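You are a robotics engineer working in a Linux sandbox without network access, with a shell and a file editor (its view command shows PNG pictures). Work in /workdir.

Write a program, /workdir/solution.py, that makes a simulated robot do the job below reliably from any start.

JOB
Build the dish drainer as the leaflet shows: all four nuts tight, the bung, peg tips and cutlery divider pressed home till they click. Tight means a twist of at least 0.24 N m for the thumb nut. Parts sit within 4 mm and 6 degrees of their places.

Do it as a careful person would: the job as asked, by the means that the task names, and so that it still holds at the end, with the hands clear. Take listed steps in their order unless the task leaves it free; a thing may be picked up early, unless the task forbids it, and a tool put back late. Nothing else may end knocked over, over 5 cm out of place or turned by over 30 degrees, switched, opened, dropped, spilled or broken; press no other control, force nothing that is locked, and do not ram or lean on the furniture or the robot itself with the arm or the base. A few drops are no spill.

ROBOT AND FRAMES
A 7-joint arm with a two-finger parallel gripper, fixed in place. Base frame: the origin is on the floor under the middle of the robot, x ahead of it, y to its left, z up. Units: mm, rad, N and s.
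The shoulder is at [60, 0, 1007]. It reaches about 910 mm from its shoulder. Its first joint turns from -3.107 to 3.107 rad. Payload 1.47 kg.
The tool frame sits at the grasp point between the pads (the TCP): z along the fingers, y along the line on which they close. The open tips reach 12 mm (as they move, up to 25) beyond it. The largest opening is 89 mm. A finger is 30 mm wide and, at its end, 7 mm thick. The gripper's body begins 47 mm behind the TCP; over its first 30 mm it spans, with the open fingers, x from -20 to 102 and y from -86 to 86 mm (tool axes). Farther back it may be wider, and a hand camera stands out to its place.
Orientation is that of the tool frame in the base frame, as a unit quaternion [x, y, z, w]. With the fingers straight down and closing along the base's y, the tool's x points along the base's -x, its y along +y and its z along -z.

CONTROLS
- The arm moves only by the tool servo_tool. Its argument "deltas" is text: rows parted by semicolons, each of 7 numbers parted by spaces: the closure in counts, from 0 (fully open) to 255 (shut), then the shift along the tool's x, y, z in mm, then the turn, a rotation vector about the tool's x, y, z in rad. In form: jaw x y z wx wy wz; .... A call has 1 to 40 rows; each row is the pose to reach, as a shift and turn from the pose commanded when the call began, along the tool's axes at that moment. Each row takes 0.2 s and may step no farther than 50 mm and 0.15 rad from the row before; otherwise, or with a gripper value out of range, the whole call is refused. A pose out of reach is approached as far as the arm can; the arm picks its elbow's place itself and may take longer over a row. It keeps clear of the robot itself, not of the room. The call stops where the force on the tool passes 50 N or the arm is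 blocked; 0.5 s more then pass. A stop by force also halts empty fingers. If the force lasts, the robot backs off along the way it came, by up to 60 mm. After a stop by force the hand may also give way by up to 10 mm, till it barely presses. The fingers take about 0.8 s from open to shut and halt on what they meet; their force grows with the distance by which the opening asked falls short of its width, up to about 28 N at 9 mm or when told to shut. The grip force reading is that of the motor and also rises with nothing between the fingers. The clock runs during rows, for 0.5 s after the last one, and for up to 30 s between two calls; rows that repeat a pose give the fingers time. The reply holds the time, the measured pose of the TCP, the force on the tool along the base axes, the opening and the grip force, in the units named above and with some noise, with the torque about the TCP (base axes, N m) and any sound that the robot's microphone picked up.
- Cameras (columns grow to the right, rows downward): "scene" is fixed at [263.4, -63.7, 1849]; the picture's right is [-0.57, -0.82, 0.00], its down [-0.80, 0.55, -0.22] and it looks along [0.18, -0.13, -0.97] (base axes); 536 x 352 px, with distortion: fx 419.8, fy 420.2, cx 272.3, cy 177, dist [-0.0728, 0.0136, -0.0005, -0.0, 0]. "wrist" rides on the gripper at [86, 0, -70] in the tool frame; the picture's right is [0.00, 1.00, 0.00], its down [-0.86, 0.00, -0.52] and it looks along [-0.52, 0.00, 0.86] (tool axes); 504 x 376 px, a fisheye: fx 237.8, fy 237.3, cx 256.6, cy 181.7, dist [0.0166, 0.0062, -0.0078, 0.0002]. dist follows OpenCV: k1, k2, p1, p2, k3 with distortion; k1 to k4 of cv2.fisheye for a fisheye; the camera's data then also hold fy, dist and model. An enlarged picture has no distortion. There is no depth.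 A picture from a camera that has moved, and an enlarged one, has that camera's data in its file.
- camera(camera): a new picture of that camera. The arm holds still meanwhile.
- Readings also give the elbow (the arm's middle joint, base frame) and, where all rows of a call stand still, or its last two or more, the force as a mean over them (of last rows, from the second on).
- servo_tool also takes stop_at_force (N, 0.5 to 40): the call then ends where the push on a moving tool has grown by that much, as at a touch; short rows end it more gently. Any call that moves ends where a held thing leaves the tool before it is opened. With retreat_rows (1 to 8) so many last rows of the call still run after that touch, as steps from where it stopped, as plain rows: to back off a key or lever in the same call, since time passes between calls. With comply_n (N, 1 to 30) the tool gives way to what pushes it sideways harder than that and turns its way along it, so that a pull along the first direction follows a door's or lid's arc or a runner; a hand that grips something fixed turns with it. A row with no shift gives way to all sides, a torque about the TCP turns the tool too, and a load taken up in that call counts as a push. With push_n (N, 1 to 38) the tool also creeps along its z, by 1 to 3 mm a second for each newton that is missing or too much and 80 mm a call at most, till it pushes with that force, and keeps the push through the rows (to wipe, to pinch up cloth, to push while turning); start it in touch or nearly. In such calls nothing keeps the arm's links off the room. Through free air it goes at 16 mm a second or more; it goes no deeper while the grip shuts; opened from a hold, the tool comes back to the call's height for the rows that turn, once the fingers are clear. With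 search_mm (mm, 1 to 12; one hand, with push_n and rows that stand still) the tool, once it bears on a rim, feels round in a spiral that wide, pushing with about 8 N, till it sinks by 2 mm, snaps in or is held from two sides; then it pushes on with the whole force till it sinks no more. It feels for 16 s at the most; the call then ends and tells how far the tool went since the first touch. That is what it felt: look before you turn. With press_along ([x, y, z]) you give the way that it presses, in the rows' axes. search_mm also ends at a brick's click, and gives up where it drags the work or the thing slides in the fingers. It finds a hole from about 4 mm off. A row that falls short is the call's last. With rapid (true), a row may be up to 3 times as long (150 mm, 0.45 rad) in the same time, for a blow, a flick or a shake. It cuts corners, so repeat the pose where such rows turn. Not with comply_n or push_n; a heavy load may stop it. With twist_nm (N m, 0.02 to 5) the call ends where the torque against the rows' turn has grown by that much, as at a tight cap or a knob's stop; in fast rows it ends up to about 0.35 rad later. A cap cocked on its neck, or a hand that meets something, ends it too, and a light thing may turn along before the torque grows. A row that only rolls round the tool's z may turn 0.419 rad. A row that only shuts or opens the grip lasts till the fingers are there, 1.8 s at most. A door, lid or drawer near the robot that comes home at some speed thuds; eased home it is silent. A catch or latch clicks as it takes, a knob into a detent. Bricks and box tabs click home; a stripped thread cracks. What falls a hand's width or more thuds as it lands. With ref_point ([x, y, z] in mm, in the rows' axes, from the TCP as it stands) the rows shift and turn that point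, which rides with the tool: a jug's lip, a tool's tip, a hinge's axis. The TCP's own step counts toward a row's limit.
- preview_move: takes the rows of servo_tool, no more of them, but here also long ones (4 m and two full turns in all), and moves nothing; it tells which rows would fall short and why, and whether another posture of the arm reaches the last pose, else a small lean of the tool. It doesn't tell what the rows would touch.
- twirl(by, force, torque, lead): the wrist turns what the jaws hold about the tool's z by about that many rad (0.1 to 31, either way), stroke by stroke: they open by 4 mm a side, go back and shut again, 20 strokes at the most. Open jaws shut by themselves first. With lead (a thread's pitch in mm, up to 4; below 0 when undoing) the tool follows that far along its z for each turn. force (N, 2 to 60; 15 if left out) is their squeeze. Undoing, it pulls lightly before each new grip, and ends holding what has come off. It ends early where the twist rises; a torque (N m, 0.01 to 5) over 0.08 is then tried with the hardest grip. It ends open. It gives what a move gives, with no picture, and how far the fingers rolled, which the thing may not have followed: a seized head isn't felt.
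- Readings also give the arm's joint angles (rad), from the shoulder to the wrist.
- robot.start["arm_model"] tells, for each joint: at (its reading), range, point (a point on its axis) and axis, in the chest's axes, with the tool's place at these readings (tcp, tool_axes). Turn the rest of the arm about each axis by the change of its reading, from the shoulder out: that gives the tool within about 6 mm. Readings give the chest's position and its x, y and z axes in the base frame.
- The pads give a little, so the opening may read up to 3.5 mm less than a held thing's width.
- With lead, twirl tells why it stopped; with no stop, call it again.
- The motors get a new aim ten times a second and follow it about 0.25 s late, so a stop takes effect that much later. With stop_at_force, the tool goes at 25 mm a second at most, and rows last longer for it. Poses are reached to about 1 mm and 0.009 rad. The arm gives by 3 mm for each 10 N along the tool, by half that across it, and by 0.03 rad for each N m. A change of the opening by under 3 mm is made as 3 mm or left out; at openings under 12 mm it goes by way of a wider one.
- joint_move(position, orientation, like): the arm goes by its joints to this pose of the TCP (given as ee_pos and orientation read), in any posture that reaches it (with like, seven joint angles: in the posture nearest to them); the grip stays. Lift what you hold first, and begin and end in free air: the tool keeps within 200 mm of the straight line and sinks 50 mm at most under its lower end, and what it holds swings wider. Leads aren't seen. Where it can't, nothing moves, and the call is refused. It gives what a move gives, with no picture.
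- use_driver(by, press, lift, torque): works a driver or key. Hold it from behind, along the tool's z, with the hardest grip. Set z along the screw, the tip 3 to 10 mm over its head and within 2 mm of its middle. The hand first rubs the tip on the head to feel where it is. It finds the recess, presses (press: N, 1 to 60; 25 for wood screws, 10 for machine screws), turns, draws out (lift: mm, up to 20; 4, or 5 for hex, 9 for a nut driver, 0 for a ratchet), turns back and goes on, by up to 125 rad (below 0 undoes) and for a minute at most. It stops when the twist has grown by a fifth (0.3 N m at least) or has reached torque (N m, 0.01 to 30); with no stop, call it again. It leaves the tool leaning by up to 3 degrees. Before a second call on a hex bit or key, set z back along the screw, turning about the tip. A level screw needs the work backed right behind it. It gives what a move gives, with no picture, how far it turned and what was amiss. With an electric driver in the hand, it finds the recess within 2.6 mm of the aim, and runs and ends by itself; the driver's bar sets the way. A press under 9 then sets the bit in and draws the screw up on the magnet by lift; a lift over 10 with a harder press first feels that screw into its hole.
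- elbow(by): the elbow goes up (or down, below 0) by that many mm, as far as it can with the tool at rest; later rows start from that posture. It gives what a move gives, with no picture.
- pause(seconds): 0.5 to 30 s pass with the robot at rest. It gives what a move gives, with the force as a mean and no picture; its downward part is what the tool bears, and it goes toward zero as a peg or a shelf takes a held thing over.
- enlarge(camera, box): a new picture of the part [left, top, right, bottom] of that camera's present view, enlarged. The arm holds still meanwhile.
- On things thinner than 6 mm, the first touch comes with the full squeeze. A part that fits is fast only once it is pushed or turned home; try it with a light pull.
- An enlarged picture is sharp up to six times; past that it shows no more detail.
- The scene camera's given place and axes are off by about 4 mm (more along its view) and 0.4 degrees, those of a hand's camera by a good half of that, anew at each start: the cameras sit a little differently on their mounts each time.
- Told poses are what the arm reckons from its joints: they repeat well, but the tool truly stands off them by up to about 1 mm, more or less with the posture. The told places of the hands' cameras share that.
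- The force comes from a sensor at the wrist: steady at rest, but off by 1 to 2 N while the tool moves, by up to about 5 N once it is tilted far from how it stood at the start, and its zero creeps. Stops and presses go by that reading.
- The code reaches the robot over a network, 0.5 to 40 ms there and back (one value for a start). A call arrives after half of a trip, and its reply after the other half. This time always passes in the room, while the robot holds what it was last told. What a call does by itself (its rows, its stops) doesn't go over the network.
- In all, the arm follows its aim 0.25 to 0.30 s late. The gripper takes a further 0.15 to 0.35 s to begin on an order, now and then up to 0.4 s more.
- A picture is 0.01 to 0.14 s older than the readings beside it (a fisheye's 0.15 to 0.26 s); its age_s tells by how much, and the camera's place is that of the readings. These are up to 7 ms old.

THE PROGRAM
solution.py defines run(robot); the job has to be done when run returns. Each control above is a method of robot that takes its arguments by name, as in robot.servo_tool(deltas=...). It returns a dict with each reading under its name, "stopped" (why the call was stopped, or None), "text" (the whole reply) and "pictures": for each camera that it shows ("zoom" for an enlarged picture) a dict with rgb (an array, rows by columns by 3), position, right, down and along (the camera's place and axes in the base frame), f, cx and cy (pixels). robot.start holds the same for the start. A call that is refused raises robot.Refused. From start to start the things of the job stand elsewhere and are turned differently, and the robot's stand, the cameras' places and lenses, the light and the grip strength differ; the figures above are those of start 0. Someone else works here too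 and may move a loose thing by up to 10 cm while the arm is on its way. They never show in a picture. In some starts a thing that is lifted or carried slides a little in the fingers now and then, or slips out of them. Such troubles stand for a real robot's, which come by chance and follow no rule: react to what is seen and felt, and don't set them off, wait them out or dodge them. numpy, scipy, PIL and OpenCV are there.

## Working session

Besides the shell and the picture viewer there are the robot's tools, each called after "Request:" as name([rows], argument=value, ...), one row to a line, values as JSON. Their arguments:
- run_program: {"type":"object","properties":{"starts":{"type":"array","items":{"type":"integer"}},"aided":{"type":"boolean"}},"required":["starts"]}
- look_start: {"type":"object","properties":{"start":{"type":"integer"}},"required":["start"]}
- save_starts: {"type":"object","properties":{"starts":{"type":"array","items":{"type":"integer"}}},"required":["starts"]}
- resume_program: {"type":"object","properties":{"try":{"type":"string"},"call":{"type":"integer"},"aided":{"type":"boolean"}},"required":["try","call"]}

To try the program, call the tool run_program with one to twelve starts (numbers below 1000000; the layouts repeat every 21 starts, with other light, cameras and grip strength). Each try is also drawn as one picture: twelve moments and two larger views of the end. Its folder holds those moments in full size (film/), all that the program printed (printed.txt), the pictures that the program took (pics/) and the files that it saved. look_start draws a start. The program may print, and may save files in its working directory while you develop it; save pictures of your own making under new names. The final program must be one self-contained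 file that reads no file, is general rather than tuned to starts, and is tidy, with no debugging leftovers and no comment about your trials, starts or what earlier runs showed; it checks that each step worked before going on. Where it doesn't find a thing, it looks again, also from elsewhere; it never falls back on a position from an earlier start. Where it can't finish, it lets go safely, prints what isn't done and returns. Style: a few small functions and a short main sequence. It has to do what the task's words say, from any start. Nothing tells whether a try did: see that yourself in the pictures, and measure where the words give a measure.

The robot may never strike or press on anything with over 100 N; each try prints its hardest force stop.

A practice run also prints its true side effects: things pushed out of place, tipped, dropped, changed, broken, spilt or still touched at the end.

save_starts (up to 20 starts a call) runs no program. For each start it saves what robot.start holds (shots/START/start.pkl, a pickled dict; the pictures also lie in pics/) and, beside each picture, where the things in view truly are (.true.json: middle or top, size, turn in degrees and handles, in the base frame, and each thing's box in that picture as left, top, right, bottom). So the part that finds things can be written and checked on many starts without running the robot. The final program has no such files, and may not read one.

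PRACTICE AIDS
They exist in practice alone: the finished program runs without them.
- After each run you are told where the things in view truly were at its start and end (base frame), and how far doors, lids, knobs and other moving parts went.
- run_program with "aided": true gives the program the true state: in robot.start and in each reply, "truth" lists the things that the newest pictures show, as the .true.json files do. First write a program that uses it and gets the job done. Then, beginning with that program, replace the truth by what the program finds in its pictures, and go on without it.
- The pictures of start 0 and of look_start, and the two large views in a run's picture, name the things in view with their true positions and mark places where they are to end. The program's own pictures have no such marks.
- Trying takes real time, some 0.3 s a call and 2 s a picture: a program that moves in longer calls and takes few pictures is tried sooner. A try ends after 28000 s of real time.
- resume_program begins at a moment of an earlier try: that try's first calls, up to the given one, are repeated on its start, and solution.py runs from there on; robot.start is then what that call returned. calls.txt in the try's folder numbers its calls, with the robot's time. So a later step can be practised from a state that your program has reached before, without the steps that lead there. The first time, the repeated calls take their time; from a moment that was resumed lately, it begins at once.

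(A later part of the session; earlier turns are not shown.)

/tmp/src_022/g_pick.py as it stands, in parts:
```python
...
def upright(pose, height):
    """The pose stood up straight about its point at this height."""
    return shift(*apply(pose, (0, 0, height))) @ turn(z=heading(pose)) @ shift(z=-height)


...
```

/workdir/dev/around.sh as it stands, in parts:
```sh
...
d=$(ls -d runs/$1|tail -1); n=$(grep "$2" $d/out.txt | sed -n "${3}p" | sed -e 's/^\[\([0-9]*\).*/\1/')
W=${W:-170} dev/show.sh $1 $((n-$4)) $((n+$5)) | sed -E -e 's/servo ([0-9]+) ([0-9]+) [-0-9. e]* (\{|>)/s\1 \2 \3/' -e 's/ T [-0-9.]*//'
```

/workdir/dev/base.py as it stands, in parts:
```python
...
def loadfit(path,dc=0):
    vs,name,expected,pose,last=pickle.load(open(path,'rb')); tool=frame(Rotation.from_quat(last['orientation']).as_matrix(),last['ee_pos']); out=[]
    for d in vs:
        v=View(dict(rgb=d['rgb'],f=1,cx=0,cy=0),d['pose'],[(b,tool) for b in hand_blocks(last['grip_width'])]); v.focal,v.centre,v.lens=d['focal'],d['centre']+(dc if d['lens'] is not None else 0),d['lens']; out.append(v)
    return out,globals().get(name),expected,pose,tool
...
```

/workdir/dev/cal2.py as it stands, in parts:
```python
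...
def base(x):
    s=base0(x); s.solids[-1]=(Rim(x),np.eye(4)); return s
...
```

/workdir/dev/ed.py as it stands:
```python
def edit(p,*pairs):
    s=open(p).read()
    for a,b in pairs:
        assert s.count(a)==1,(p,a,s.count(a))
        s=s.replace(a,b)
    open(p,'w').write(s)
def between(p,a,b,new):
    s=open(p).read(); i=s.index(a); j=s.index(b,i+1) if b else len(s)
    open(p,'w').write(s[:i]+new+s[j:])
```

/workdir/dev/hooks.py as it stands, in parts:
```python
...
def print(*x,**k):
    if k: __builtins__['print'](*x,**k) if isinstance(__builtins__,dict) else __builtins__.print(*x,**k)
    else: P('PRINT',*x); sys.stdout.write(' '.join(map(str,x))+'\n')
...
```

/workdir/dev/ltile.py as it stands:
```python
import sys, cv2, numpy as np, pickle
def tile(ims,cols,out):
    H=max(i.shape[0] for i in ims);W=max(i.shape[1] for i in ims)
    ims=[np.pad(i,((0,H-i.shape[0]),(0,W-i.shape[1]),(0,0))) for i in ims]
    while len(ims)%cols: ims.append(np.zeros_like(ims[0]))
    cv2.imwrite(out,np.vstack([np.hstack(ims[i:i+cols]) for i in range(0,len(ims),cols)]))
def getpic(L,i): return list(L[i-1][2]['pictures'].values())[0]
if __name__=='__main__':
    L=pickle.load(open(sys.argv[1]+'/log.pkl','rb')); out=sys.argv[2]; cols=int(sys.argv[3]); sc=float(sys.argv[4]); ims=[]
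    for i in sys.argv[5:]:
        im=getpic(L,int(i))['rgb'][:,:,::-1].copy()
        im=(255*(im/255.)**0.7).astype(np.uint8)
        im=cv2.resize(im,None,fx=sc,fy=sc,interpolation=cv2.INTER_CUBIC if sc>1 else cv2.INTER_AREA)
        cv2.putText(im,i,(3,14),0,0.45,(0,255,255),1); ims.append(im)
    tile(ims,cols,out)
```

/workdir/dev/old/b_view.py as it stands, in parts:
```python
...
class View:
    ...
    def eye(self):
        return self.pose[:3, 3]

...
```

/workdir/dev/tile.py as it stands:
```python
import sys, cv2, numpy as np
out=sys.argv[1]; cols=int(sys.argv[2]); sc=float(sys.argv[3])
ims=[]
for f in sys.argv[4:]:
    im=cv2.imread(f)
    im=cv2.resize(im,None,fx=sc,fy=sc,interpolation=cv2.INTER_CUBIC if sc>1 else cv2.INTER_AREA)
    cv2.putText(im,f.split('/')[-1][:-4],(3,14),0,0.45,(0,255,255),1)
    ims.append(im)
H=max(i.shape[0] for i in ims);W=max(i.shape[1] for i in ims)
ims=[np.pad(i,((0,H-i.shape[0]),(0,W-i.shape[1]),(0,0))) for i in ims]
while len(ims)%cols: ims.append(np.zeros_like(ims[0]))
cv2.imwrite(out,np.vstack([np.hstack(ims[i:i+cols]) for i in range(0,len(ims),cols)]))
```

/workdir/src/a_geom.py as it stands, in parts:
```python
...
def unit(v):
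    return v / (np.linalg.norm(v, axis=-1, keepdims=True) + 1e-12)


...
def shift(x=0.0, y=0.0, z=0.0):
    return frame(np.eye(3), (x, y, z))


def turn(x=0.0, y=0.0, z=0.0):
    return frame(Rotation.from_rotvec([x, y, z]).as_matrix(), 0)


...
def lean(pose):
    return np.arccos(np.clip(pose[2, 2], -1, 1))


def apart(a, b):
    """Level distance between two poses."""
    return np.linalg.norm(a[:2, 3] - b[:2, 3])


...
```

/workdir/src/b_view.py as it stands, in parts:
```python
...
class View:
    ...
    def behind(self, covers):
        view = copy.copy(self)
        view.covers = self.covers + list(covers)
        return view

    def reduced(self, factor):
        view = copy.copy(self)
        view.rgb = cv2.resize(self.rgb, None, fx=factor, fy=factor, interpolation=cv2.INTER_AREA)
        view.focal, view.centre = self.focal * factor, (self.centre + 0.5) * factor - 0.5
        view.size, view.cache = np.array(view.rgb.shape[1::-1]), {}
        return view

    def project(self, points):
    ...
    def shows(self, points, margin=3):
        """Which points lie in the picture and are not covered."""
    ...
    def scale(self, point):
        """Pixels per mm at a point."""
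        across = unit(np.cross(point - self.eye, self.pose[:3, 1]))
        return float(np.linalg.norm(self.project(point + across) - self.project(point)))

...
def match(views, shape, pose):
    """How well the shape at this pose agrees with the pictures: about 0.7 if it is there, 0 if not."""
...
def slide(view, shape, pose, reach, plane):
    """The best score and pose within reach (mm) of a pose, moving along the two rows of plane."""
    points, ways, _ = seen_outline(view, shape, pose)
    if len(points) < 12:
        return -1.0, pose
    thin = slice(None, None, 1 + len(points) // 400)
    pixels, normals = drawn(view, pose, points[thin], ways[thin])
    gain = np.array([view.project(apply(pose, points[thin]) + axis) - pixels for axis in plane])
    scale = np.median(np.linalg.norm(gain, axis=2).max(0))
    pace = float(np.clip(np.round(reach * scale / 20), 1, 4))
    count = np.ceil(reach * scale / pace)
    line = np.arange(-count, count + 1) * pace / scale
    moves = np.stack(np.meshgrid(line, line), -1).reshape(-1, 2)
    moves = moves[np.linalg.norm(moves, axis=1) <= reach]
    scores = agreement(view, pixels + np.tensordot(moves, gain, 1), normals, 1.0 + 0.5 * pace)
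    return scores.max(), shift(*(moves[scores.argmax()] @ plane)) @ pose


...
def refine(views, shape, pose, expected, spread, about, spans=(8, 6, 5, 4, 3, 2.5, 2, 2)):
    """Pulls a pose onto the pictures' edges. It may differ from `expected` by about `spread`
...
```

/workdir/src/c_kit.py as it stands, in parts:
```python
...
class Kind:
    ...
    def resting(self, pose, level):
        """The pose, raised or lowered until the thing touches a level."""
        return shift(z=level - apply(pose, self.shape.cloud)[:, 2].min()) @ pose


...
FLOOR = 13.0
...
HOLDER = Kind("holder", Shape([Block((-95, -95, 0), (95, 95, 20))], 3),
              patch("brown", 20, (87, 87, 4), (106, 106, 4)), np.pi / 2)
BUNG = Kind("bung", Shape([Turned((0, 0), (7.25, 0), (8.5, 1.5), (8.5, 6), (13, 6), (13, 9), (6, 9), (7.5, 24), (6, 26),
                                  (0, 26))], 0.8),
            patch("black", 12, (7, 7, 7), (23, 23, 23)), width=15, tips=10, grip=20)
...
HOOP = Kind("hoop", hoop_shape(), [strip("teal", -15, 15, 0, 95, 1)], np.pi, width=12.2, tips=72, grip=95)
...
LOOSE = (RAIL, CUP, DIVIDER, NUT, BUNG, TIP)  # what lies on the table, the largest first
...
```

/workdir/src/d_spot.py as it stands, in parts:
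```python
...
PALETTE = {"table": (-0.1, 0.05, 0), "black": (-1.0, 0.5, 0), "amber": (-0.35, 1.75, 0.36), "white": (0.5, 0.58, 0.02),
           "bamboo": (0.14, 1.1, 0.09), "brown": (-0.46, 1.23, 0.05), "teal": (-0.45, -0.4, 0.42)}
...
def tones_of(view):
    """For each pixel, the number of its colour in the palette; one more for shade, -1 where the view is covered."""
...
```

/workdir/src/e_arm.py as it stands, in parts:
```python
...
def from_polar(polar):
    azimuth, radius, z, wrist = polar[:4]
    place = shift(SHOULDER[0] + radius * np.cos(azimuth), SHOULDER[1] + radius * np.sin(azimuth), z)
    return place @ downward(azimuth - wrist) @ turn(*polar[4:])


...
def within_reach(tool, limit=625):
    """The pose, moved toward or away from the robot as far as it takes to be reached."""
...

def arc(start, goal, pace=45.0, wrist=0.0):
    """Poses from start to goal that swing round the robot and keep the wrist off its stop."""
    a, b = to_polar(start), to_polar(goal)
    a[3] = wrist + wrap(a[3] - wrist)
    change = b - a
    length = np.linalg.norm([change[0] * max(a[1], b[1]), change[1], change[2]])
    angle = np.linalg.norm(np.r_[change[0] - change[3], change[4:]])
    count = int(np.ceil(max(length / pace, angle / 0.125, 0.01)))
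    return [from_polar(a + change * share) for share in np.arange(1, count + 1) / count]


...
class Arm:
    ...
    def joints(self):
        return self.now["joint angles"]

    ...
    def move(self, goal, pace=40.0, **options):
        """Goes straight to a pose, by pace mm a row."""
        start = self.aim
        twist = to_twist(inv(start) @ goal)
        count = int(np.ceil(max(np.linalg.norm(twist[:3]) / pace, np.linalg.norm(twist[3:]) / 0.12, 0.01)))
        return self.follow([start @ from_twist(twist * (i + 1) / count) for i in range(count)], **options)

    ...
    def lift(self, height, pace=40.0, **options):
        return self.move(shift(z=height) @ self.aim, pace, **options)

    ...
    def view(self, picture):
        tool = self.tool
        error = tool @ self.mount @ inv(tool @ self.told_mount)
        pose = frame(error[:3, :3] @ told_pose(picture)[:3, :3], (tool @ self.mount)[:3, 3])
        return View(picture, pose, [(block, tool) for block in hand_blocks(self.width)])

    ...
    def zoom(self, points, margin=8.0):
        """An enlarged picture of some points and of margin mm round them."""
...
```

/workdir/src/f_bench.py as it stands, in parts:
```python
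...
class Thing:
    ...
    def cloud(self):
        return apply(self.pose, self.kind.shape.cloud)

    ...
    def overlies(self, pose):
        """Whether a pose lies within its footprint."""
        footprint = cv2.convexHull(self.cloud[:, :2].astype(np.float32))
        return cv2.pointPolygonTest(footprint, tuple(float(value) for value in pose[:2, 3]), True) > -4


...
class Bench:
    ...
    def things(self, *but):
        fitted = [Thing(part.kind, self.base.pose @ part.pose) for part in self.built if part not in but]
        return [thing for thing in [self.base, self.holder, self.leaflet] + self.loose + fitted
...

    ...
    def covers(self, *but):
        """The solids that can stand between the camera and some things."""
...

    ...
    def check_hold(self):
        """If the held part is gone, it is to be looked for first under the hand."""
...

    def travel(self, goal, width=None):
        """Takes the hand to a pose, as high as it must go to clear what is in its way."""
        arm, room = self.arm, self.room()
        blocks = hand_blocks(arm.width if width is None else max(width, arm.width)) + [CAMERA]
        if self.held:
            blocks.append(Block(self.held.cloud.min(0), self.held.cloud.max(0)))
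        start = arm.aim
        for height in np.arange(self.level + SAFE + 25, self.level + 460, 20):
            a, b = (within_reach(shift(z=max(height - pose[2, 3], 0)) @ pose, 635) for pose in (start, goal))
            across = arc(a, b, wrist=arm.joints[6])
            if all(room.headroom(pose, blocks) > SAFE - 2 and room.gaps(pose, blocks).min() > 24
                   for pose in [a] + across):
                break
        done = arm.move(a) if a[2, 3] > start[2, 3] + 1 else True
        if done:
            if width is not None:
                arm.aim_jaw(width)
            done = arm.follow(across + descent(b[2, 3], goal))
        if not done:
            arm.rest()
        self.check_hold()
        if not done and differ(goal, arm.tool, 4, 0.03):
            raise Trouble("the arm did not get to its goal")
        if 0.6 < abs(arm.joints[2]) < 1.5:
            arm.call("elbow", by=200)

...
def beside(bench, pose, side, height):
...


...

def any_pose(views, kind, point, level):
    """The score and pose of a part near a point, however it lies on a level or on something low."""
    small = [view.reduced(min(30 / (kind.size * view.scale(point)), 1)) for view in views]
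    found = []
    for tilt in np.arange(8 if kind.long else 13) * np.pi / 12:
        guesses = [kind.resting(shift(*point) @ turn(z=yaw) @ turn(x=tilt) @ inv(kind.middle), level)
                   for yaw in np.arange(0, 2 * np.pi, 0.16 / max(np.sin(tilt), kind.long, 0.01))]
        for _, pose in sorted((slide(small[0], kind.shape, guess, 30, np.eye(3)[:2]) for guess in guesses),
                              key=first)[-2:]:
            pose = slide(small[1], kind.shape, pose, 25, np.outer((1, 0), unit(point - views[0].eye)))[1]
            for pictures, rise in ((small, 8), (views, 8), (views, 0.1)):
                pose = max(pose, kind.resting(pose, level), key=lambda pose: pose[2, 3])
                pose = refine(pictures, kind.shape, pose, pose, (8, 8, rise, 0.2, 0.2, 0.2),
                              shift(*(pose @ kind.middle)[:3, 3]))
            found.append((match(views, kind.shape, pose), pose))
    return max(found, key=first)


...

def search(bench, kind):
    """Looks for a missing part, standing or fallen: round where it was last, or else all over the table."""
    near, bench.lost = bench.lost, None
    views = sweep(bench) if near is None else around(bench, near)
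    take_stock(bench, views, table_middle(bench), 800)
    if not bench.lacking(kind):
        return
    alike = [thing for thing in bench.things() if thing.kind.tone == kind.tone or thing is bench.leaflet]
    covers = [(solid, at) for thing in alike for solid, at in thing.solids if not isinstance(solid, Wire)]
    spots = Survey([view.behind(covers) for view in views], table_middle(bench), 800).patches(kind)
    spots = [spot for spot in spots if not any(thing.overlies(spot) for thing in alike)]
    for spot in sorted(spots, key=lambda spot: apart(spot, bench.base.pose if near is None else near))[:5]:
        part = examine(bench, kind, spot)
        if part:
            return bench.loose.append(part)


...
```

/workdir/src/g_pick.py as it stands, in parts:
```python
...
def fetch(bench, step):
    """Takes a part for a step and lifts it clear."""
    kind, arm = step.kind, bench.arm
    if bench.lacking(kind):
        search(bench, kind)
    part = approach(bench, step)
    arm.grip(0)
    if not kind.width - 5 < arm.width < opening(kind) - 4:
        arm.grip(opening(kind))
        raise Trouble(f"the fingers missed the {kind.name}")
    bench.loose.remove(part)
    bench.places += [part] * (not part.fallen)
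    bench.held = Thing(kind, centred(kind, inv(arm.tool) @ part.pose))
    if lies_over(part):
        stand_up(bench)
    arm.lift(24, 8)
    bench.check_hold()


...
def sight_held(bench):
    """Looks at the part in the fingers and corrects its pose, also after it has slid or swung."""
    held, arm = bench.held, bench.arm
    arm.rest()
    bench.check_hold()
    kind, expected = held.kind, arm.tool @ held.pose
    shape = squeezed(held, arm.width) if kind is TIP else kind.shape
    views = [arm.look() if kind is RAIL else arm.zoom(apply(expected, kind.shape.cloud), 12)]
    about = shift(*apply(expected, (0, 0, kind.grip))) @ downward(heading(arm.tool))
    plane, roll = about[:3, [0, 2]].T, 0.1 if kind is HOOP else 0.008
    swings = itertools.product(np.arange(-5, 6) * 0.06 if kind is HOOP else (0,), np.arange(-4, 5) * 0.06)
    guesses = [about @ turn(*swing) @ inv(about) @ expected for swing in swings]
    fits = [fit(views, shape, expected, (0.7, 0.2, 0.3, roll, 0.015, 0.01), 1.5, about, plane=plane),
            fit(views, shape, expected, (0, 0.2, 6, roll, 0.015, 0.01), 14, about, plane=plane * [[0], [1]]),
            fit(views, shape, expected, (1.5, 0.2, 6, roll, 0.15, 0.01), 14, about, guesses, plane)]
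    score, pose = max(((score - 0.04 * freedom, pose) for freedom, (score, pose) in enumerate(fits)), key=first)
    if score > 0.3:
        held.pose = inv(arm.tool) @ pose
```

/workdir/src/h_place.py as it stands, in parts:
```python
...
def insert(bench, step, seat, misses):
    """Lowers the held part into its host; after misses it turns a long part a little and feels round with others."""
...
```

View /workdir/runs/025_start21/film.png

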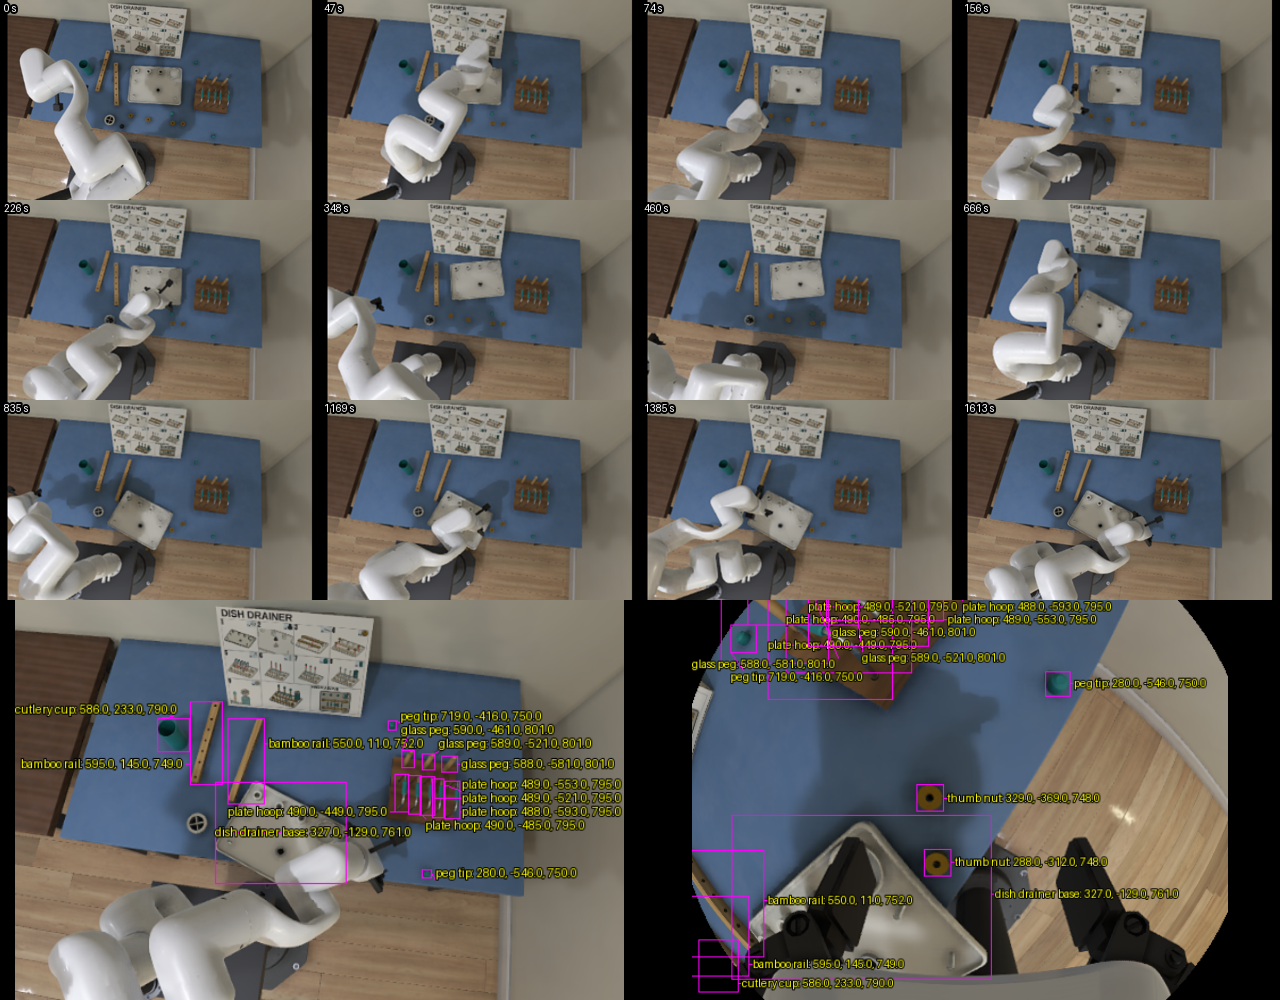

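```bash
cd /workdir; for s in 26 33; do echo == $s; grep -E 'PRINT|DROP|DONE|FAILED|EXAMINE|REST|end$|Error' runs/025_start$s/out.txt | sed -e 's/trying again: //' -e 's/array//' -e 's/PRINT//' -e 's/  */ /g' | grep -v 'slipped out' | awk '/EXAMINE.*None/{n++; next} {if(n)print "   ("n" None)"; n=0; print}' | cut -c1-110 ; done; f=runs/025_start21/fits; python3 dev/tile.py /tmp/t.png 4 0.75 $f/012.jpg $f/013.jpg $f/014.jpg $f/018.jpg $f/034.jpg $f/067.jpg runs/025_start23/fits/032.jpg runs/025_start23/fits/041.jpg
```

```text
== 26
[44 81] DROP bung [463. 73. 786.]
[62 98] EXAMINE bung [451. 131.] (([450.7, 143.5, 755.2]), 'lean 110', True) 15.7s ('0.73', [13, 14])
[62 98] the bung is not as it was
[75 130] REST 14.3 [463. 73. 742.] lean 17 polar [410.81 1.46 -0. -0.56]
[83 147] the bung does not go in as it is held
[112 180] DONE bung
[126 197] DROP rail [507. 334. 865.]
[142 215] EXAMINE rail [510. 330.] (([502.5, 331.6, 757.8]), 'lean 5', True) 7.6s ('0.90', [35, 36])
[164 247] the rail did not go in
[179 265] DONE rail
[205 297] DONE rail
[219 324] DROP nut [433. 374. 865.]
[235 340] EXAMINE nut [431. 388.] (([428.4, 384.4, 752.9]), 'lean 1', True) 12.6s ('0.82', [59, 60])
[257 389] the nut did not go in
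[264 395] the nut has moved in the fingers
[277 407] DONE nut
[291 433] DROP nut [609. 47. 886.]
[307 448] EXAMINE nut [632. 1.] (([621.3, 1.9, 761.7]), 'lean 0', True) 11.2s ('0.76', [81, 82])
[332 495] DONE nut
[345 517] DROP hoop [710. -42. 880.]
   (1 None)
[363 540] the hoop is not as it was
[377 562] EXAMINE hoop [ 759. -111.] (([700.3, -46. , 774.2]), 'lean 107', True) 9.5s ('0.77', [100, 101])
[402 609] DONE hoop
[416 630] DROP hoop [511. 272. 889.]
[432 646] EXAMINE hoop [426. 283.] (([503.9, 230.9, 764.2]), 'lean 82', True) 9.3s ('0.62', [116, 117])
[457 690] DONE hoop
[471 708] DROP hoop [580. 190. 889.]
   (1 None)
[487 724] the hoop is out of reach or hemmed in
[501 748] EXAMINE hoop [ 757. -109.] (([700.4, -46.1, 775.1]), 'lean 108', True) 9.7s ('0.76', [136, 137])
[501 748] the hoop is out of reach or hemmed in
   (1 None)
[515 772] the hoop is out of reach or hemmed in
[529 796] EXAMINE hoop [ 756. -109.] (([700.5, -46. , 774.4]), 'lean 107', True) 9.5s ('0.77', [144, 145])
[529 796] the hoop is out of reach or hemmed in
[543 817] EXAMINE hoop [ 757. -109.] (([700.2, -45.6, 774. ]), 'lean 107', True) 8.9s ('0.77', [148, 149])
[543 817] the hoop is out of reach or hemmed in
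[557 838] EXAMINE hoop [ 757. -110.] (([700. , -45.2, 774. ]), 'lean 106', True) 9.5s ('0.77', [152, 153])
[557 838] the hoop is out of reach or hemmed in
[571 860] EXAMINE hoop [ 757. -109.] (([700.1, -45.5, 773.6]), 'lean 107', True) 9.1s ('0.77', [156, 157])
[571 860] the hoop is out of reach or hemmed in
[585 881] EXAMINE hoop [ 757. -110.] (([700.4, -45.7, 774.2]), 'lean 107', True) 8.7s ('0.77', [160, 161])
[585 881] the hoop is out of reach or hemmed in
[585 881] FAILED hoop the hoop could not be fitted
[597 909] DROP peg [648. 271. 889.]
   (1 None)
[621 940] EXAMINE peg [734. 295.] (([698.7, 321.9, 747.7]), 'lean 90', True) 11.3s ('0.86', [169, 170])
[647 984] DONE peg
[660 1002] DROP peg [764. 30. 884.]
   (1 None)
[676 1017] the peg is not as it was
[690 1040] EXAMINE peg [719. -17.] (([759.2, 27.1, 768.7]), 'lean 90', True) 11.2s ('0.84', [190, 191])
[715 1090] DONE peg
[718 1095] the arm did not get to its goal
   (1 None)
[733 1112] the tip is not as it was
[751 1147] DROP tip [638. 206. 884.]
[769 1164] EXAMINE tip [646. 220.] (([634.1, 210.6, 763.1]), 'lean 88', True) 8.9s ('0.73', [210, 211])
[800 1209] DONE tip
[813 1227] DROP tip [848. -21. 867.]
[832 1250] the tip has moved in the fingers
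[851 1267] DONE tip
[863 1284] DROP cup [593. 371. 884.]
[880 1300] EXAMINE cup [670. 350.] (([642.9, 385. , 769.1]), 'lean 91', True) 10.1s ('0.75', [238, 239])
[880 1300] the cup is out of reach or hemmed in
[896 1324] EXAMINE cup [676. 352.] (([643. , 384.8, 770. ]), 'lean 91', True) 10.6s ('0.71', [242, 243])
[896 1324] the cup is out of reach or hemmed in
[912 1348] EXAMINE cup [676. 351.] (([642.9, 384.8, 769.9]), 'lean 91', True) 10.9s ('0.72', [246, 247])
[912 1348] the cup is out of reach or hemmed in
[928 1372] EXAMINE cup [676. 353.] (([642.9, 384.8, 769.8]), 'lean 91', True) 10.4s ('0.71', [250, 251])
[928 1372] the cup is out of reach or hemmed in
[944 1396] EXAMINE cup [675. 352.] (([643.1, 384.8, 770.1]), 'lean 91', True) 10.1s ('0.70', [254, 255])
[944 1396] the cup is out of reach or hemmed in
[960 1419] EXAMINE cup [677. 352.] (([642.9, 385. , 769.4]), 'lean 91', True) 10.2s ('0.74', [258, 259])
[960 1419] the cup is out of reach or hemmed in
[976 1442] EXAMINE cup [675. 352.] (([642.7, 384.9, 769.2]), 'lean 91', True) 10.9s ('0.76', [262, 263])
[976 1442] the cup is out of reach or hemmed in
[992 1468] EXAMINE cup [676. 352.] (([643. , 384.9, 769.7]), 'lean 91', True) 10.6s ('0.73', [266, 267])
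[992 1468] the cup is out of reach or hemmed in
[992 1468] FAILED cup the cup could not be fitted
[1006 1500] DROP divider [114. 552. 841.]
[1029 1530] the seat of the divider does not show clearly
[1037 1536] the seat of the divider does not show clearly
[1045 1543] the seat of the divider does not show clearly
[1053 1549] the seat of the divider does not show clearly
[1061 1555] the seat of the divider does not show clearly
[1069 1560] the seat of the divider does not show clearly
[1077 1566] the seat of the divider does not show clearly
[1085 1573] the seat of the divider does not show clearly
[1085 1573] FAILED divider the divider could not be fitted
[1086 1576] end
== 33
[43 83] DROP bung [505. 49. 830.]
   (1 None)
[61 101] the bung is not as it was
   (1 None)
[82 138] the bung is not as it was
   (1 None)
[103 174] the bung is not as it was
   (1 None)
[124 210] the bung is not as it was
   (1 None)
[145 245] the bung is not as it was
   (1 None)
[166 282] the bung is not as it was
   (1 None)
[187 318] the bung is not as it was
   (1 None)
[208 355] the bung is not as it was
[208 355] FAILED bung the bung could not be fitted
[220 388] DROP rail [431. 448. 867.]
[236 405] EXAMINE rail [437. 453.] (([431.7, 450.3, 774.8]), 'lean 9', True) 8.2s ('0.90', [61, 62])
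[257 438] the rail did not go in
[271 453] DONE rail
[296 484] DONE rail
[310 508] DROP nut [360. 372. 867.]
[340 547] DONE nut
[354 569] DROP nut [329. 373. 886.]
[370 583] EXAMINE nut [332. 328.] (([333.6, 332.6, 754.3]), 'lean 91', True) 12.7s ('0.63', [96, 97])
[396 637] DONE nut
[414 672] DROP hoop [552. 338. 891.]
[430 687] EXAMINE hoop [605. 276.] (([615.4, 179.9, 753.6]), 'lean 88', True) 9.1s ('0.77', [110, 111])
[455 731] DONE hoop
[469 752] DROP hoop [583. 196. 890.]
   (3 None)
[509 814] EXAMINE hoop [839. 315.] (([926.8, 273.5, 745.9]), 'lean 88', True) 9.6s ('0.81', [132, 133])
[536 860] DONE hoop
[550 877] DROP hoop [649. 109. 856.]
   (1 None)
[568 894] the hoop is not as it was
[582 916] EXAMINE hoop [512. 98.] (([593.5, 123.5, 770.7]), 'lean 104', True) 10.0s ('0.77', [153, 154])
   (1 None)
[611 961] the hoop is out of reach or hemmed in
[625 986] EXAMINE hoop [844. 316.] (([926.9, 273.2, 745.3]), 'lean 88', True) 9.4s ('0.81', [163, 164])
[625 986] the hoop is out of reach or hemmed in
[639 1009] EXAMINE hoop [509. 98.] (([593.5, 123.1, 771. ]), 'lean 104', True) 9.4s ('0.76', [167, 168])
[639 1009] the hoop is out of reach or hemmed in
[653 1033] EXAMINE hoop [843. 315.] (([927. , 273.2, 745.8]), 'lean 88', True) 8.7s ('0.81', [171, 172])
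[653 1033] the hoop is out of reach or hemmed in
[667 1056] EXAMINE hoop [509. 97.] (([593.6, 123.1, 770.7]), 'lean 104', True) 9.2s ('0.76', [175, 176])
[667 1056] the hoop is out of reach or hemmed in
[681 1080] EXAMINE hoop [844. 317.] (([926.8, 273.4, 745.6]), 'lean 88', True) 9.2s ('0.81', [179, 180])
[681 1080] the hoop is out of reach or hemmed in
[681 1080] FAILED hoop the hoop could not be fitted
[692 1106] DROP peg [717. 182. 833.]
[708 1124] EXAMINE peg [717. 183.] (([661.7, 271.1, 770.3]), 'lean 89', True) 11.5s ('0.67', [187, 188])
[708 1124] the peg is not as it was
[721 1154] REST 101.9 [247. 496. 748.] lean 72 polar [457.8 0.06 0. -0. ]
[731 1171] the peg does not go in as it is held
[743 1192] the fingers missed the peg
[755 1211] the fingers missed the peg
[767 1232] the fingers missed the peg
[779 1251] the fingers missed the peg
[779 1251] the peg is out of reach or hemmed in
[794 1269] EXAMINE peg [228. 448.] (([202.2, 393.7, 749. ]), 'lean 90', True) 12.2s ('0.91', [207, 208])
[820 1320] DONE peg
[834 1342] DROP peg [659. 256. 891.]
   (1 None)
[850 1360] the peg is not as it was
[864 1385] EXAMINE peg [682. 284.] (([738.9, 346.1, 749.5]), 'lean 90', True) 11.2s ('0.79', [227, 228])
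[881 1421] the arm did not get to its goal
[883 1423] the arm did not get to its goal
[885 1425] the arm did not get to its goal
[887 1428] the arm did not get to its goal
[900 1443] DONE peg
[903 1447] the arm did not get to its goal
[905 1450] the arm did not get to its goal
[907 1453] the arm did not get to its goal
[909 1456] the arm did not get to its goal
[912 1459] the arm did not get to its goal
[914 1462] the arm did not get to its goal
[917 1467] the arm did not get to its goal
[930 1486] DROP tip [725. 315. 887.]
[966 1528] DONE tip
[980 1546] DROP tip [898. 136. 873.]
[1006 1575] the tip did not go in
[1019 1602] the tip did not go in
[1032 1630] the tip did not go in
[1045 1657] the tip did not go in
[1047 1658] REST 7.8 [226. 630. 742.] lean 0 polar [641.14 0.1 -0. 0.94]
[1080 1700] the tip did not go in
[1093 1730] the tip did not go in
[1106 1757] the tip did not go in
[1106 1757] FAILED tip the tip could not be fitted
[1107 1758] end
```

View /tmp/t.png

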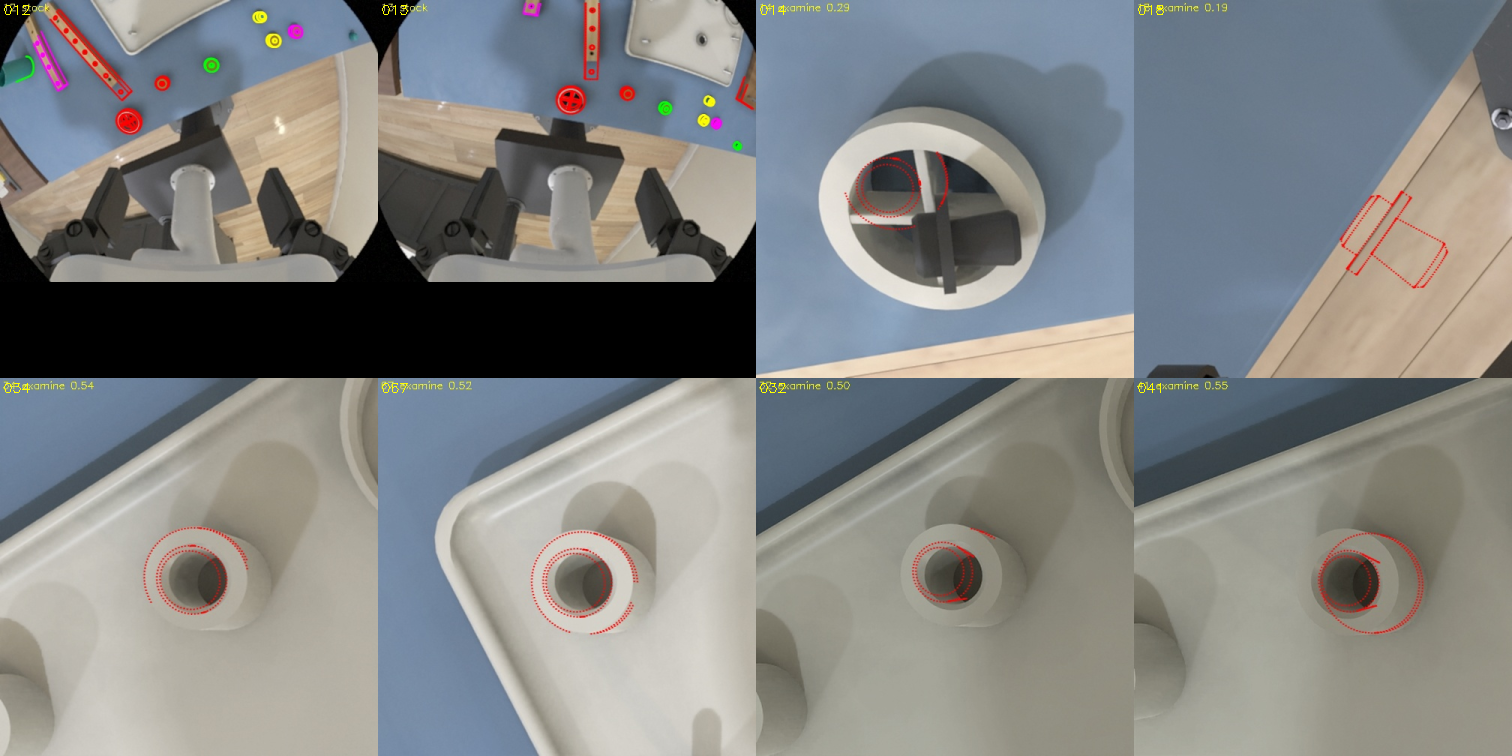

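```bash
cd /workdir; cat dev/show.sh; f=runs/025_start33/fits; grep -E "sight BUNG|EXAMINE bung" runs/025_start33/out.txt | head -3 | cut -c1-150; W=210 dev/show.sh 025_start33 876 890 | sed -E -e 's/servo ([0-9]+) ([0-9]+) [-0-9. e]* (\{|>)/s\1 \2 \3/' -e 's/ T [-0-9.]*//' | cut -c1-230; W=300 dev/show.sh 025_start26 715 718 | sed -E -e 's/servo ([0-9]+) ([0-9]+) [-0-9. e]* (\{|>)/s\1 \2 \3/' -e 's/ T [-0-9.]*//' | cut -c1-260
```

```text
#!/bin/bash
# compact log: show.sh run [from] [to]
f=runs/$1/out.txt; [ -f $f ] || f=$(ls -d runs/$1*|tail -1)/out.txt
awk -v a=${2:-0} -v b=${3:-99999} '{ if (match($0,/^\[[0-9]+/)) n=substr($0,2,RLENGTH-1)+0; if (n>=a && n<=b) print }' $f | grep -v ' pause ' | sed -e 's/the force on the tool changed by as much as was asked.*/F!/' -e 's/ J[-0-9.,]*//' | cut -c1-${W:-260}
[38 77]    fit sight BUNG [10] 0.88 at [505.07  49.75 741.6 ] d [-0.19 -0.51 -0.  ] [ 0. -0. -0.] 0.1s
[52 94]    fit sight BUNG [12] 0.16 at [509.5   35.79 741.6 ] d [ 5.7  -2.52  0.  ] [-0.  0. -0.] 0.1s
[61 101]    EXAMINE bung [504.  38.] None 15.1s ('0.40', [13, 14])
[876 1413]    s4 168 {'stop_at_force': 8} > 683.2 282.3 772.2 F -0.7 -0.9 -0.3 w 30.4
[877 1414]    s1 255 > 683.1 282.6 772.0 F -0.6 -0.8 -0.4 w 14.0
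[878 1416]    s3 255 > 682.7 282.5 795.8 F -0.7 -0.4 -0.8 w 14.0
[879 1417]    s4 255 > 682.5 281.8 951.9 F -0.6 -0.3 -0.5 w 14.0
[880 1420]    s20 255 > 605.3 393.1 967.7 F -0.3 -0.4 -0.3 w 14.0 out of reach, approached as far as the arm can: row 11 (row 11: the arm is stretched; short by 13.0 m
[881 1421] PRINT trying again: the arm did not get to its goal
[882 1422]    s10 255 > 584.4 395.2 969.8 F -0.6 -0.8 -0.5 w 14.0 out of reach, approached as far as the arm can: row 2 (row 2: the arm is stretched; short by 1
[883 1423] PRINT trying again: the arm did not get to its goal
[884 1424]    s9 255 > 564.6 399.7 971.1 F -0.2 -0.9 -0.6 w 14.0 out of reach, approached as far as the arm can: row 2 (row 2: the arm is stretched; short by 1
[885 1425] PRINT trying again: the arm did not get to its goal
[886 1427]    s8 255 > 546.4 409.5 974.8 F -0.2 -1.1 -0.8 w 14.0 out of reach, approached as far as the arm can: row 2 (row 2: the arm is stretched; short by 6.0
[887 1428] PRINT trying again: the arm did not get to its goal
[888 1430]    s6 255 > 522.0 477.8 983.0 F -0.3 -0.6 -0.8 w 14.0
[890 1431]    fit sight_fixture BASE [231] 0.65 at [473.57 411.36 741.84] d [-0.07 -1.24  0.24] [0.05 0.03 0.03] 0.1s
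[715 1090]    fit inspect PEG [199] 0.74 at [564.52 376.39 753.16] d [-0.07 -0.01  0.16] [-0.8   0.05 -0.  ] 0.1s
[715 1090] DONE peg
[715 1090] STATE step 15 tip
[715 1090]    chose tip [ 763. -105.  740.] polar [711.65   0.11   0.     0.15] at [ 1. -0. 29.] 2.0s
[716 1092]    s1 183 > 578.8 360.1 910.0 F -1.5 0.0 -1.5 w 25.0
[717 1094]    s14 148 > 659.4 255.9 910.3 F -1.4 0.0 -1.2 w 37.8 out of reach, approached as far as the arm can: row 4 (row 4: the arm is stretched; short by 20.0 mm and 0.035 rad)
[718 1095] PRINT trying again: the arm did not get to its goal
[718 1095]    chose tip [ 763. -105.  740.] polar [711.65   0.11   0.     0.15] at [ 1. -0. 29.] 2.0s
```

```bash
cd /workdir; W=200 dev/show.sh 025_start33 993 1006 | sed -E -e 's/servo ([0-9]+) ([0-9]+) [-0-9. e]* (\{|>)/s\1 \2 \3/' -e 's/ T [-0-9.]*//' | cut -c1-170
```

```text
[993 1560]    s4 255 > 891.9 128.5 794.4 F -1.2 -0.6 -0.8 w 17.2
[994 1562]    s4 255 > 887.7 127.9 950.9 F -1.1 -0.3 -0.2 w 17.2
[995 1566]    s15 255 > 500.6 486.5 931.6 F -0.6 -0.4 -0.6 w 17.2
[996 1566]    elbow {'by': 200} > 500.3 486.8 931.8 F -0.8 0.0 -0.5 w 17.2 out of reach, approached as far as the arm can: row 1
[998 1568]    fit sight_fixture BASE [253] 0.76 at [474.28 412.11 742.87] d [ 0.62 -0.39  1.27] [ 0.03  0.   -0.02] 0.2s
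[999 1568]    s1 255 > 486.3 469.6 918.8 F -1.1 0.1 -0.2 w 17.2
[1001 1570]    fit sight_held TIP [254] 0.82 at [493.16 477.   890.03] d [0.07 0.07 0.44] [ 0.91 -0.22 -0.16] 0.1s
[1001 1570]    fit sight_held TIP [255] 0.78 at [493.25 477.04 890.52] d [0.15 0.11 0.92] [ 0.96 -0.41 -0.31] 0.0s
[1001 1570]    fit sight_held TIP [256] 0.91 at [493.17 476.59 892.22] d [ 0.08 -0.34  2.63] [ 0.32 -0.22  0.34] 0.6s
[1002 1570]    fit sight_seat ? [257] 0.46 at [507.34 494.41 859.6 ] d [0.43 0.59 0.  ] [-1.74  0.76 -0.  ] 0.1s
[1003 1571]    s1 255 > 501.2 487.2 900.6 F -0.6 -0.1 -0.9 w 17.2
[1004 1572]    s1 255 > 500.5 488.3 900.3 F -1.1 -0.3 -0.9 w 17.2
[1005 1574]    s11 255 {'stop_at_force': 6} > 501.6 488.7 898.5 F -0.9 -0.1 0.4 w 17.2 stopped in row 5: F!
[1006 1575]    s3 255 {'stop_at_force': 12} > 501.5 488.4 906.6 F -1.1 -0.2 -0.6 w 17.2
[1006 1575] PRINT trying again: the tip did not go in
```

```bash
cd /workdir; f=runs/025_start33/fits; python3 dev/tile.py /tmp/t.png 4 0.75 $f/012.jpg $f/013.jpg $f/014.jpg $f/257.jpg $f/227.jpg $f/228.jpg $f/229.jpg $f/230.jpg
```

```text
(no output)
```

View /tmp/t.png

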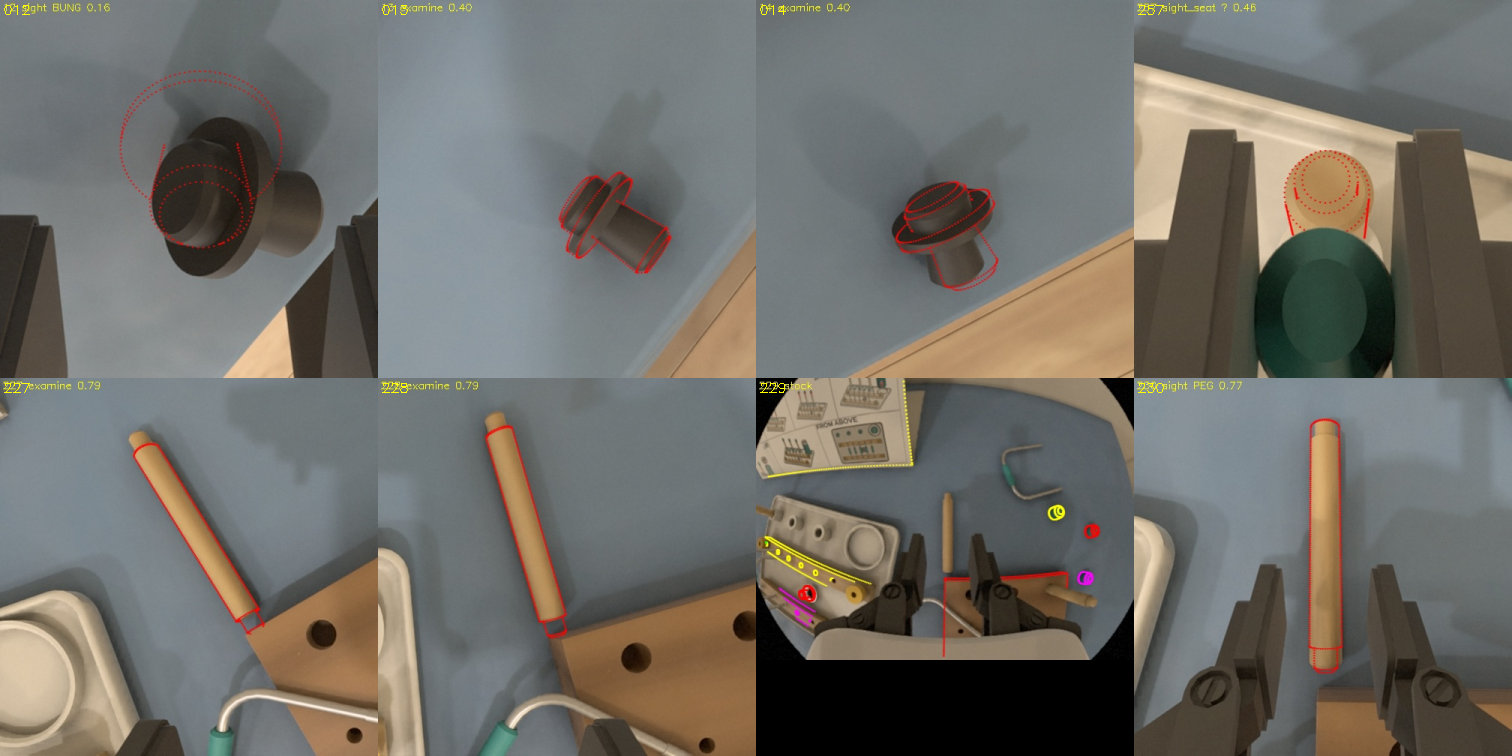

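```bash
cd /workdir; cat > /tmp/t1.py <<'EOF'
import sys; sys.path.insert(0,'/workdir/dev')
from base import *
for n in sorted(glob.glob('/workdir/runs/025_start33/fits/0[0-3]*.pkl')):
    views,kind,spot,pose,tool=loadfit(n)
    if len(views)<2 or kind is not BUNG: continue
    point=spot[:3,3]
    for v in views:
        v.covers=[]; sm=v.reduced(min(30/(kind.size*v.scale(point)),1))
        g=[kind.resting(shift(*point)@turn(z=y)@turn(x=t)@inv(kind.middle),741) for t in (1.9,) for y in np.arange(0,6.28,0.16)]
        c=sorted((slide(sm,kind.shape,q,30,np.eye(3)[:2]) for q in g),key=first)[-3:]
        r=[]
        for _,p in c:
            p=refine([v],kind.shape,p,p,(8,8,0.1,.2,.2,.2),shift(*(p@kind.middle)[:3,3])); r.append((match([v],kind.shape,p),p))
        s,p=max(r,key=first); print(n[-7:],'%.2f'%s,(p@kind.middle)[:3,3],'lean %.0f dir %.0f'%(np.degrees(lean(p)),np.degrees(np.arctan2(p[1,2],p[0,2]))))
EOF
python3 /tmp/t1.py
```

```text
013.pkl 0.25 [496.98  32.74 751.92] lean 115 dir 112
013.pkl 0.83 [498.65  32.21 751.91] lean 110 dir -136
019.pkl 0.30 [496.95  33.28 751.92] lean 106 dir 129
019.pkl 0.85 [498.86  32.72 751.91] lean 110 dir -136
025.pkl 0.26 [496.9   33.18 751.92] lean 114 dir 122
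025.pkl 0.84 [498.67  32.5  751.92] lean 110 dir -136
031.pkl 0.70 [499.22  31.76 751.92] lean 111 dir -135
031.pkl 0.84 [498.71  32.67 751.91] lean 110 dir -136
037.pkl 0.24 [497.01  33.34 751.92] lean 116 dir 122
037.pkl 0.85 [498.71  32.45 751.92] lean 110 dir -136
```

```bash
cd /workdir; cat > /tmp/e.py <<'EOF'
import sys; sys.path.insert(0,'/workdir/dev')
from ed import *
edit('/workdir/src/b_view.py',("moving along the two rows of plane.","moving along the one or two rows of plane."),
("moves = np.stack(np.meshgrid(line, line), -1).reshape(-1, 2)","moves = np.stack(np.meshgrid(*[line] * len(plane)), -1).reshape(-1, len(plane))"))
edit('/workdir/src/g_pick.py',("plane=plane * [[0], [1]]","plane=plane[1:]"),
("""    arm.lift(24, 8)
    bench.check_hold()
""","""    arm.lift(24, 8)
    bench.check_hold()
"""))
between('/workdir/src/f_bench.py','def any_pose','def search(bench','''def crossed(views, shape, guess):
    """A guess slid over the first of two views and then along its sight, to suit the second; with its score."""
    score, pose = slide(views[0], shape, guess, 30, np.eye(3)[:2])
    more, pose = slide(views[1], shape, pose, 25, unit(pose[None, :3, 3] - views[0].eye))
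    return score + more, pose


def any_pose(views, kind, point, level):
    """The score and pose of a part near a point, however it lies on a level or on something low."""
    small = [view.reduced(min(30 / (kind.size * view.scale(point)), 1)) for view in views]
    starts, found = [], []
    for tilt in np.arange(8 if kind.long else 13) * np.pi / 12:
        guesses = [kind.resting(shift(*point) @ turn(z=yaw) @ turn(x=tilt) @ inv(kind.middle), level)
                   for yaw in np.arange(0, 2 * np.pi, 0.16 / max(np.sin(tilt), kind.long, 0.01))]
        slid = [crossed(small, kind.shape, guess) for guess in guesses]
        best = max(slid, key=first)[1]
        starts += [best, max(slid, key=lambda entry: entry[0] - entry[1][:3, 0] @ best[:3, 0])[1]]
    for pose in starts:
        for pictures, rise in ((small, 8), (views, 8), (views, 0.1)):
            pose = max(pose, kind.resting(pose, level), key=lambda pose: pose[2, 3])
            pose = refine(pictures, kind.shape, pose, pose, (8, 8, rise, 0.2, 0.2, 0.2),
                          shift(*(pose @ kind.middle)[:3, 3]))
        found.append((match(views, kind.shape, pose), pose))
    return max(found, key=first)


def coloured(view, part):
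    """Whether a view shows a part's colour where the part is thought to be."""
    pixels = view.project(part.cloud[view.shows(part.cloud)]).round().astype(int)
    hits = tones_of(view)[pixels[:, 1], pixels[:, 0]] == list(PALETTE).index(part.kind.tone)
    return part.kind is HOOP or hits.sum() > 0.45 * len(hits)


def examine(bench, kind, spot):
    """The part that is near a spot, from close looks on two sides; None if there is none."""
    level = bench.level + (FLOOR if bench.base.overlies(spot) else HOLDER.top if bench.holder.overlies(spot) else 0)
    point, views = np.r_[spot[:2, 3], level + 10], []
    for side in (-85, 85):
        whole = beside(bench, spot, side, 170)
        views.append(bench.arm.zoom(point[None], kind.size + 30).behind(bench.covers()))
    score, pose = any_pose(views, kind, point, level)
    twin = any(part.kind is kind and apart(part.pose @ kind.middle, pose @ kind.middle) < 14 for part in bench.things())
    if score < 0.55 or twin or not coloured(whole, Thing(kind, pose)):
        return None
    if lean(pose) > 0.2 or (kind in LOOSE and pose[2, 3] > bench.level + 5):
        return Thing(kind, pose, fallen=True)
    return Thing(kind, kind.resting(upright(pose, 0), bench.level) if kind in LOOSE else pose)


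''')
edit('/workdir/src/e_arm.py',("def arc(start, goal, pace=45.0, wrist=0.0):","def arc(start, goal, wrist, pace=42.0):"),
("return [from_polar(a + change * share) for share in np.arange(1, count + 1) / count]","return [within_reach(from_polar(a + change * share), 640) for share in np.arange(1, count + 1) / count]"))
edit('/workdir/src/f_bench.py',("across = arc(a, b, wrist=arm.joints[6])","across = arc(a, b, arm.joints[6])"),
("done = arm.move(a) if a[2, 3] > start[2, 3] + 1 else True","done = a[2, 3] < start[2, 3] + 1 or arm.move(a, 14 if self.held else 40)"))
EOF
python3 /tmp/e.py; cat > /tmp/t1.py <<'EOF'
import sys; sys.path.insert(0,'/workdir/dev')
from base import *
from multiprocessing import Pool
def one(n):
    views,kind,spot,pose,tool=loadfit('/workdir/runs/%s.pkl'%n.replace('/','/fits/'))
    for v in views: v.covers=[]
    point=spot[:3,3]; t=time.time(); s,p=any_pose(views,kind,point,point[2]-10)
    return '%s %s %.2f %s lean %.0f dir %.0f  %.0fs'%(n,kind.name,s,(p@kind.middle)[:3,3],np.degrees(lean(p)),np.degrees(np.arctan2(p[1,2],p[0,2])),time.time()-t)
for l in Pool(2).imap(one,['025_start33/013','025_start33/227','025_start21/014','025_start21/034','025_start23/041','025_start33/096','025_start26/116','025_start26/210','025_start26/238','025_start33/187']): print(l,flush=True)
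EOF
python3 /tmp/t1.py
```

```text
025_start33/013 bung 0.69 [498.57  32.32 752.4 ] lean 110 dir -136  17s
025_start33/227 peg 0.76 [701.31 303.27 748.75] lean 90 dir -131  14s
025_start21/014 bung 0.47 [296.7   33.21 764.12] lean 119 dir -112  16s
025_start21/034 bung 0.52 [ 620.22 -207.61  766.87] lean 177 dir -4  16s
025_start23/041 bung 0.55 [ 528.72 -199.02  772.51] lean 2 dir 88  16s
025_start33/096 nut 0.63 [328.75 326.21 754.22] lean 91 dir -127  12s
025_start26/116 hoop 0.60 [428.87 287.77 776.86] lean 82 dir 143  7s
025_start26/210 tip 0.63 [642.31 217.02 764.13] lean 88 dir 36  7s
025_start26/238 cup 0.75 [680.25 351.73 768.51] lean 91 dir -42  11s
025_start33/187 peg 0.67 [690.28 225.71 771.72] lean 91 dir -58  11s
```

```bash
cd /workdir; cat > /tmp/e.py <<'EOF'
import sys; sys.path.insert(0,'/workdir/dev')
from ed import *
edit('/workdir/src/f_bench.py',("def crossed(views, shape, guess):","def crossed(views, kind, guess):"),
("slide(views[0], shape, guess, 30, np.eye(3)[:2])","slide(views[0], kind.shape, guess, 22 + kind.size / 2.5, np.eye(3)[:2])"),
("slide(views[1], shape, pose, 25,","slide(views[1], kind.shape, pose, 25,"),("crossed(small, kind.shape, guess)","crossed(small, kind, guess)"))
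EOF
python3 /tmp/e.py; sed -i "s/\['025_start33\/013'.*\])/['025_start33\/227','025_start33\/187','025_start26\/169','025_start26\/190','025_start26\/116','025_start33\/110'])/" /tmp/t1.py; python3 /tmp/t1.py; f=runs/025_start33/fits; python3 dev/tile.py /tmp/t.png 4 0.75 $f/187.jpg $f/110.jpg $f/153.jpg runs/025_start26/fits/{100,116,190,238,210}.jpg
```

```text
025_start33/227 peg 0.88 [707.28 310.08 749.06] lean 90 dir 49  23s
025_start33/187 peg 0.80 [689.4  227.19 771.08] lean 90 dir 122  23s
025_start26/169 peg 0.86 [750.29 296.48 747.38] lean 90 dir -26  21s
025_start26/190 peg 0.84 [720.96 -15.89 768.55] lean 90 dir -132  21s
025_start26/116 hoop 0.45 [458.52 251.07 865.82] lean 5 dir -153  15s
025_start33/110 hoop 0.76 [602.85 274.02 756.52] lean 88 dir 98  14s
```

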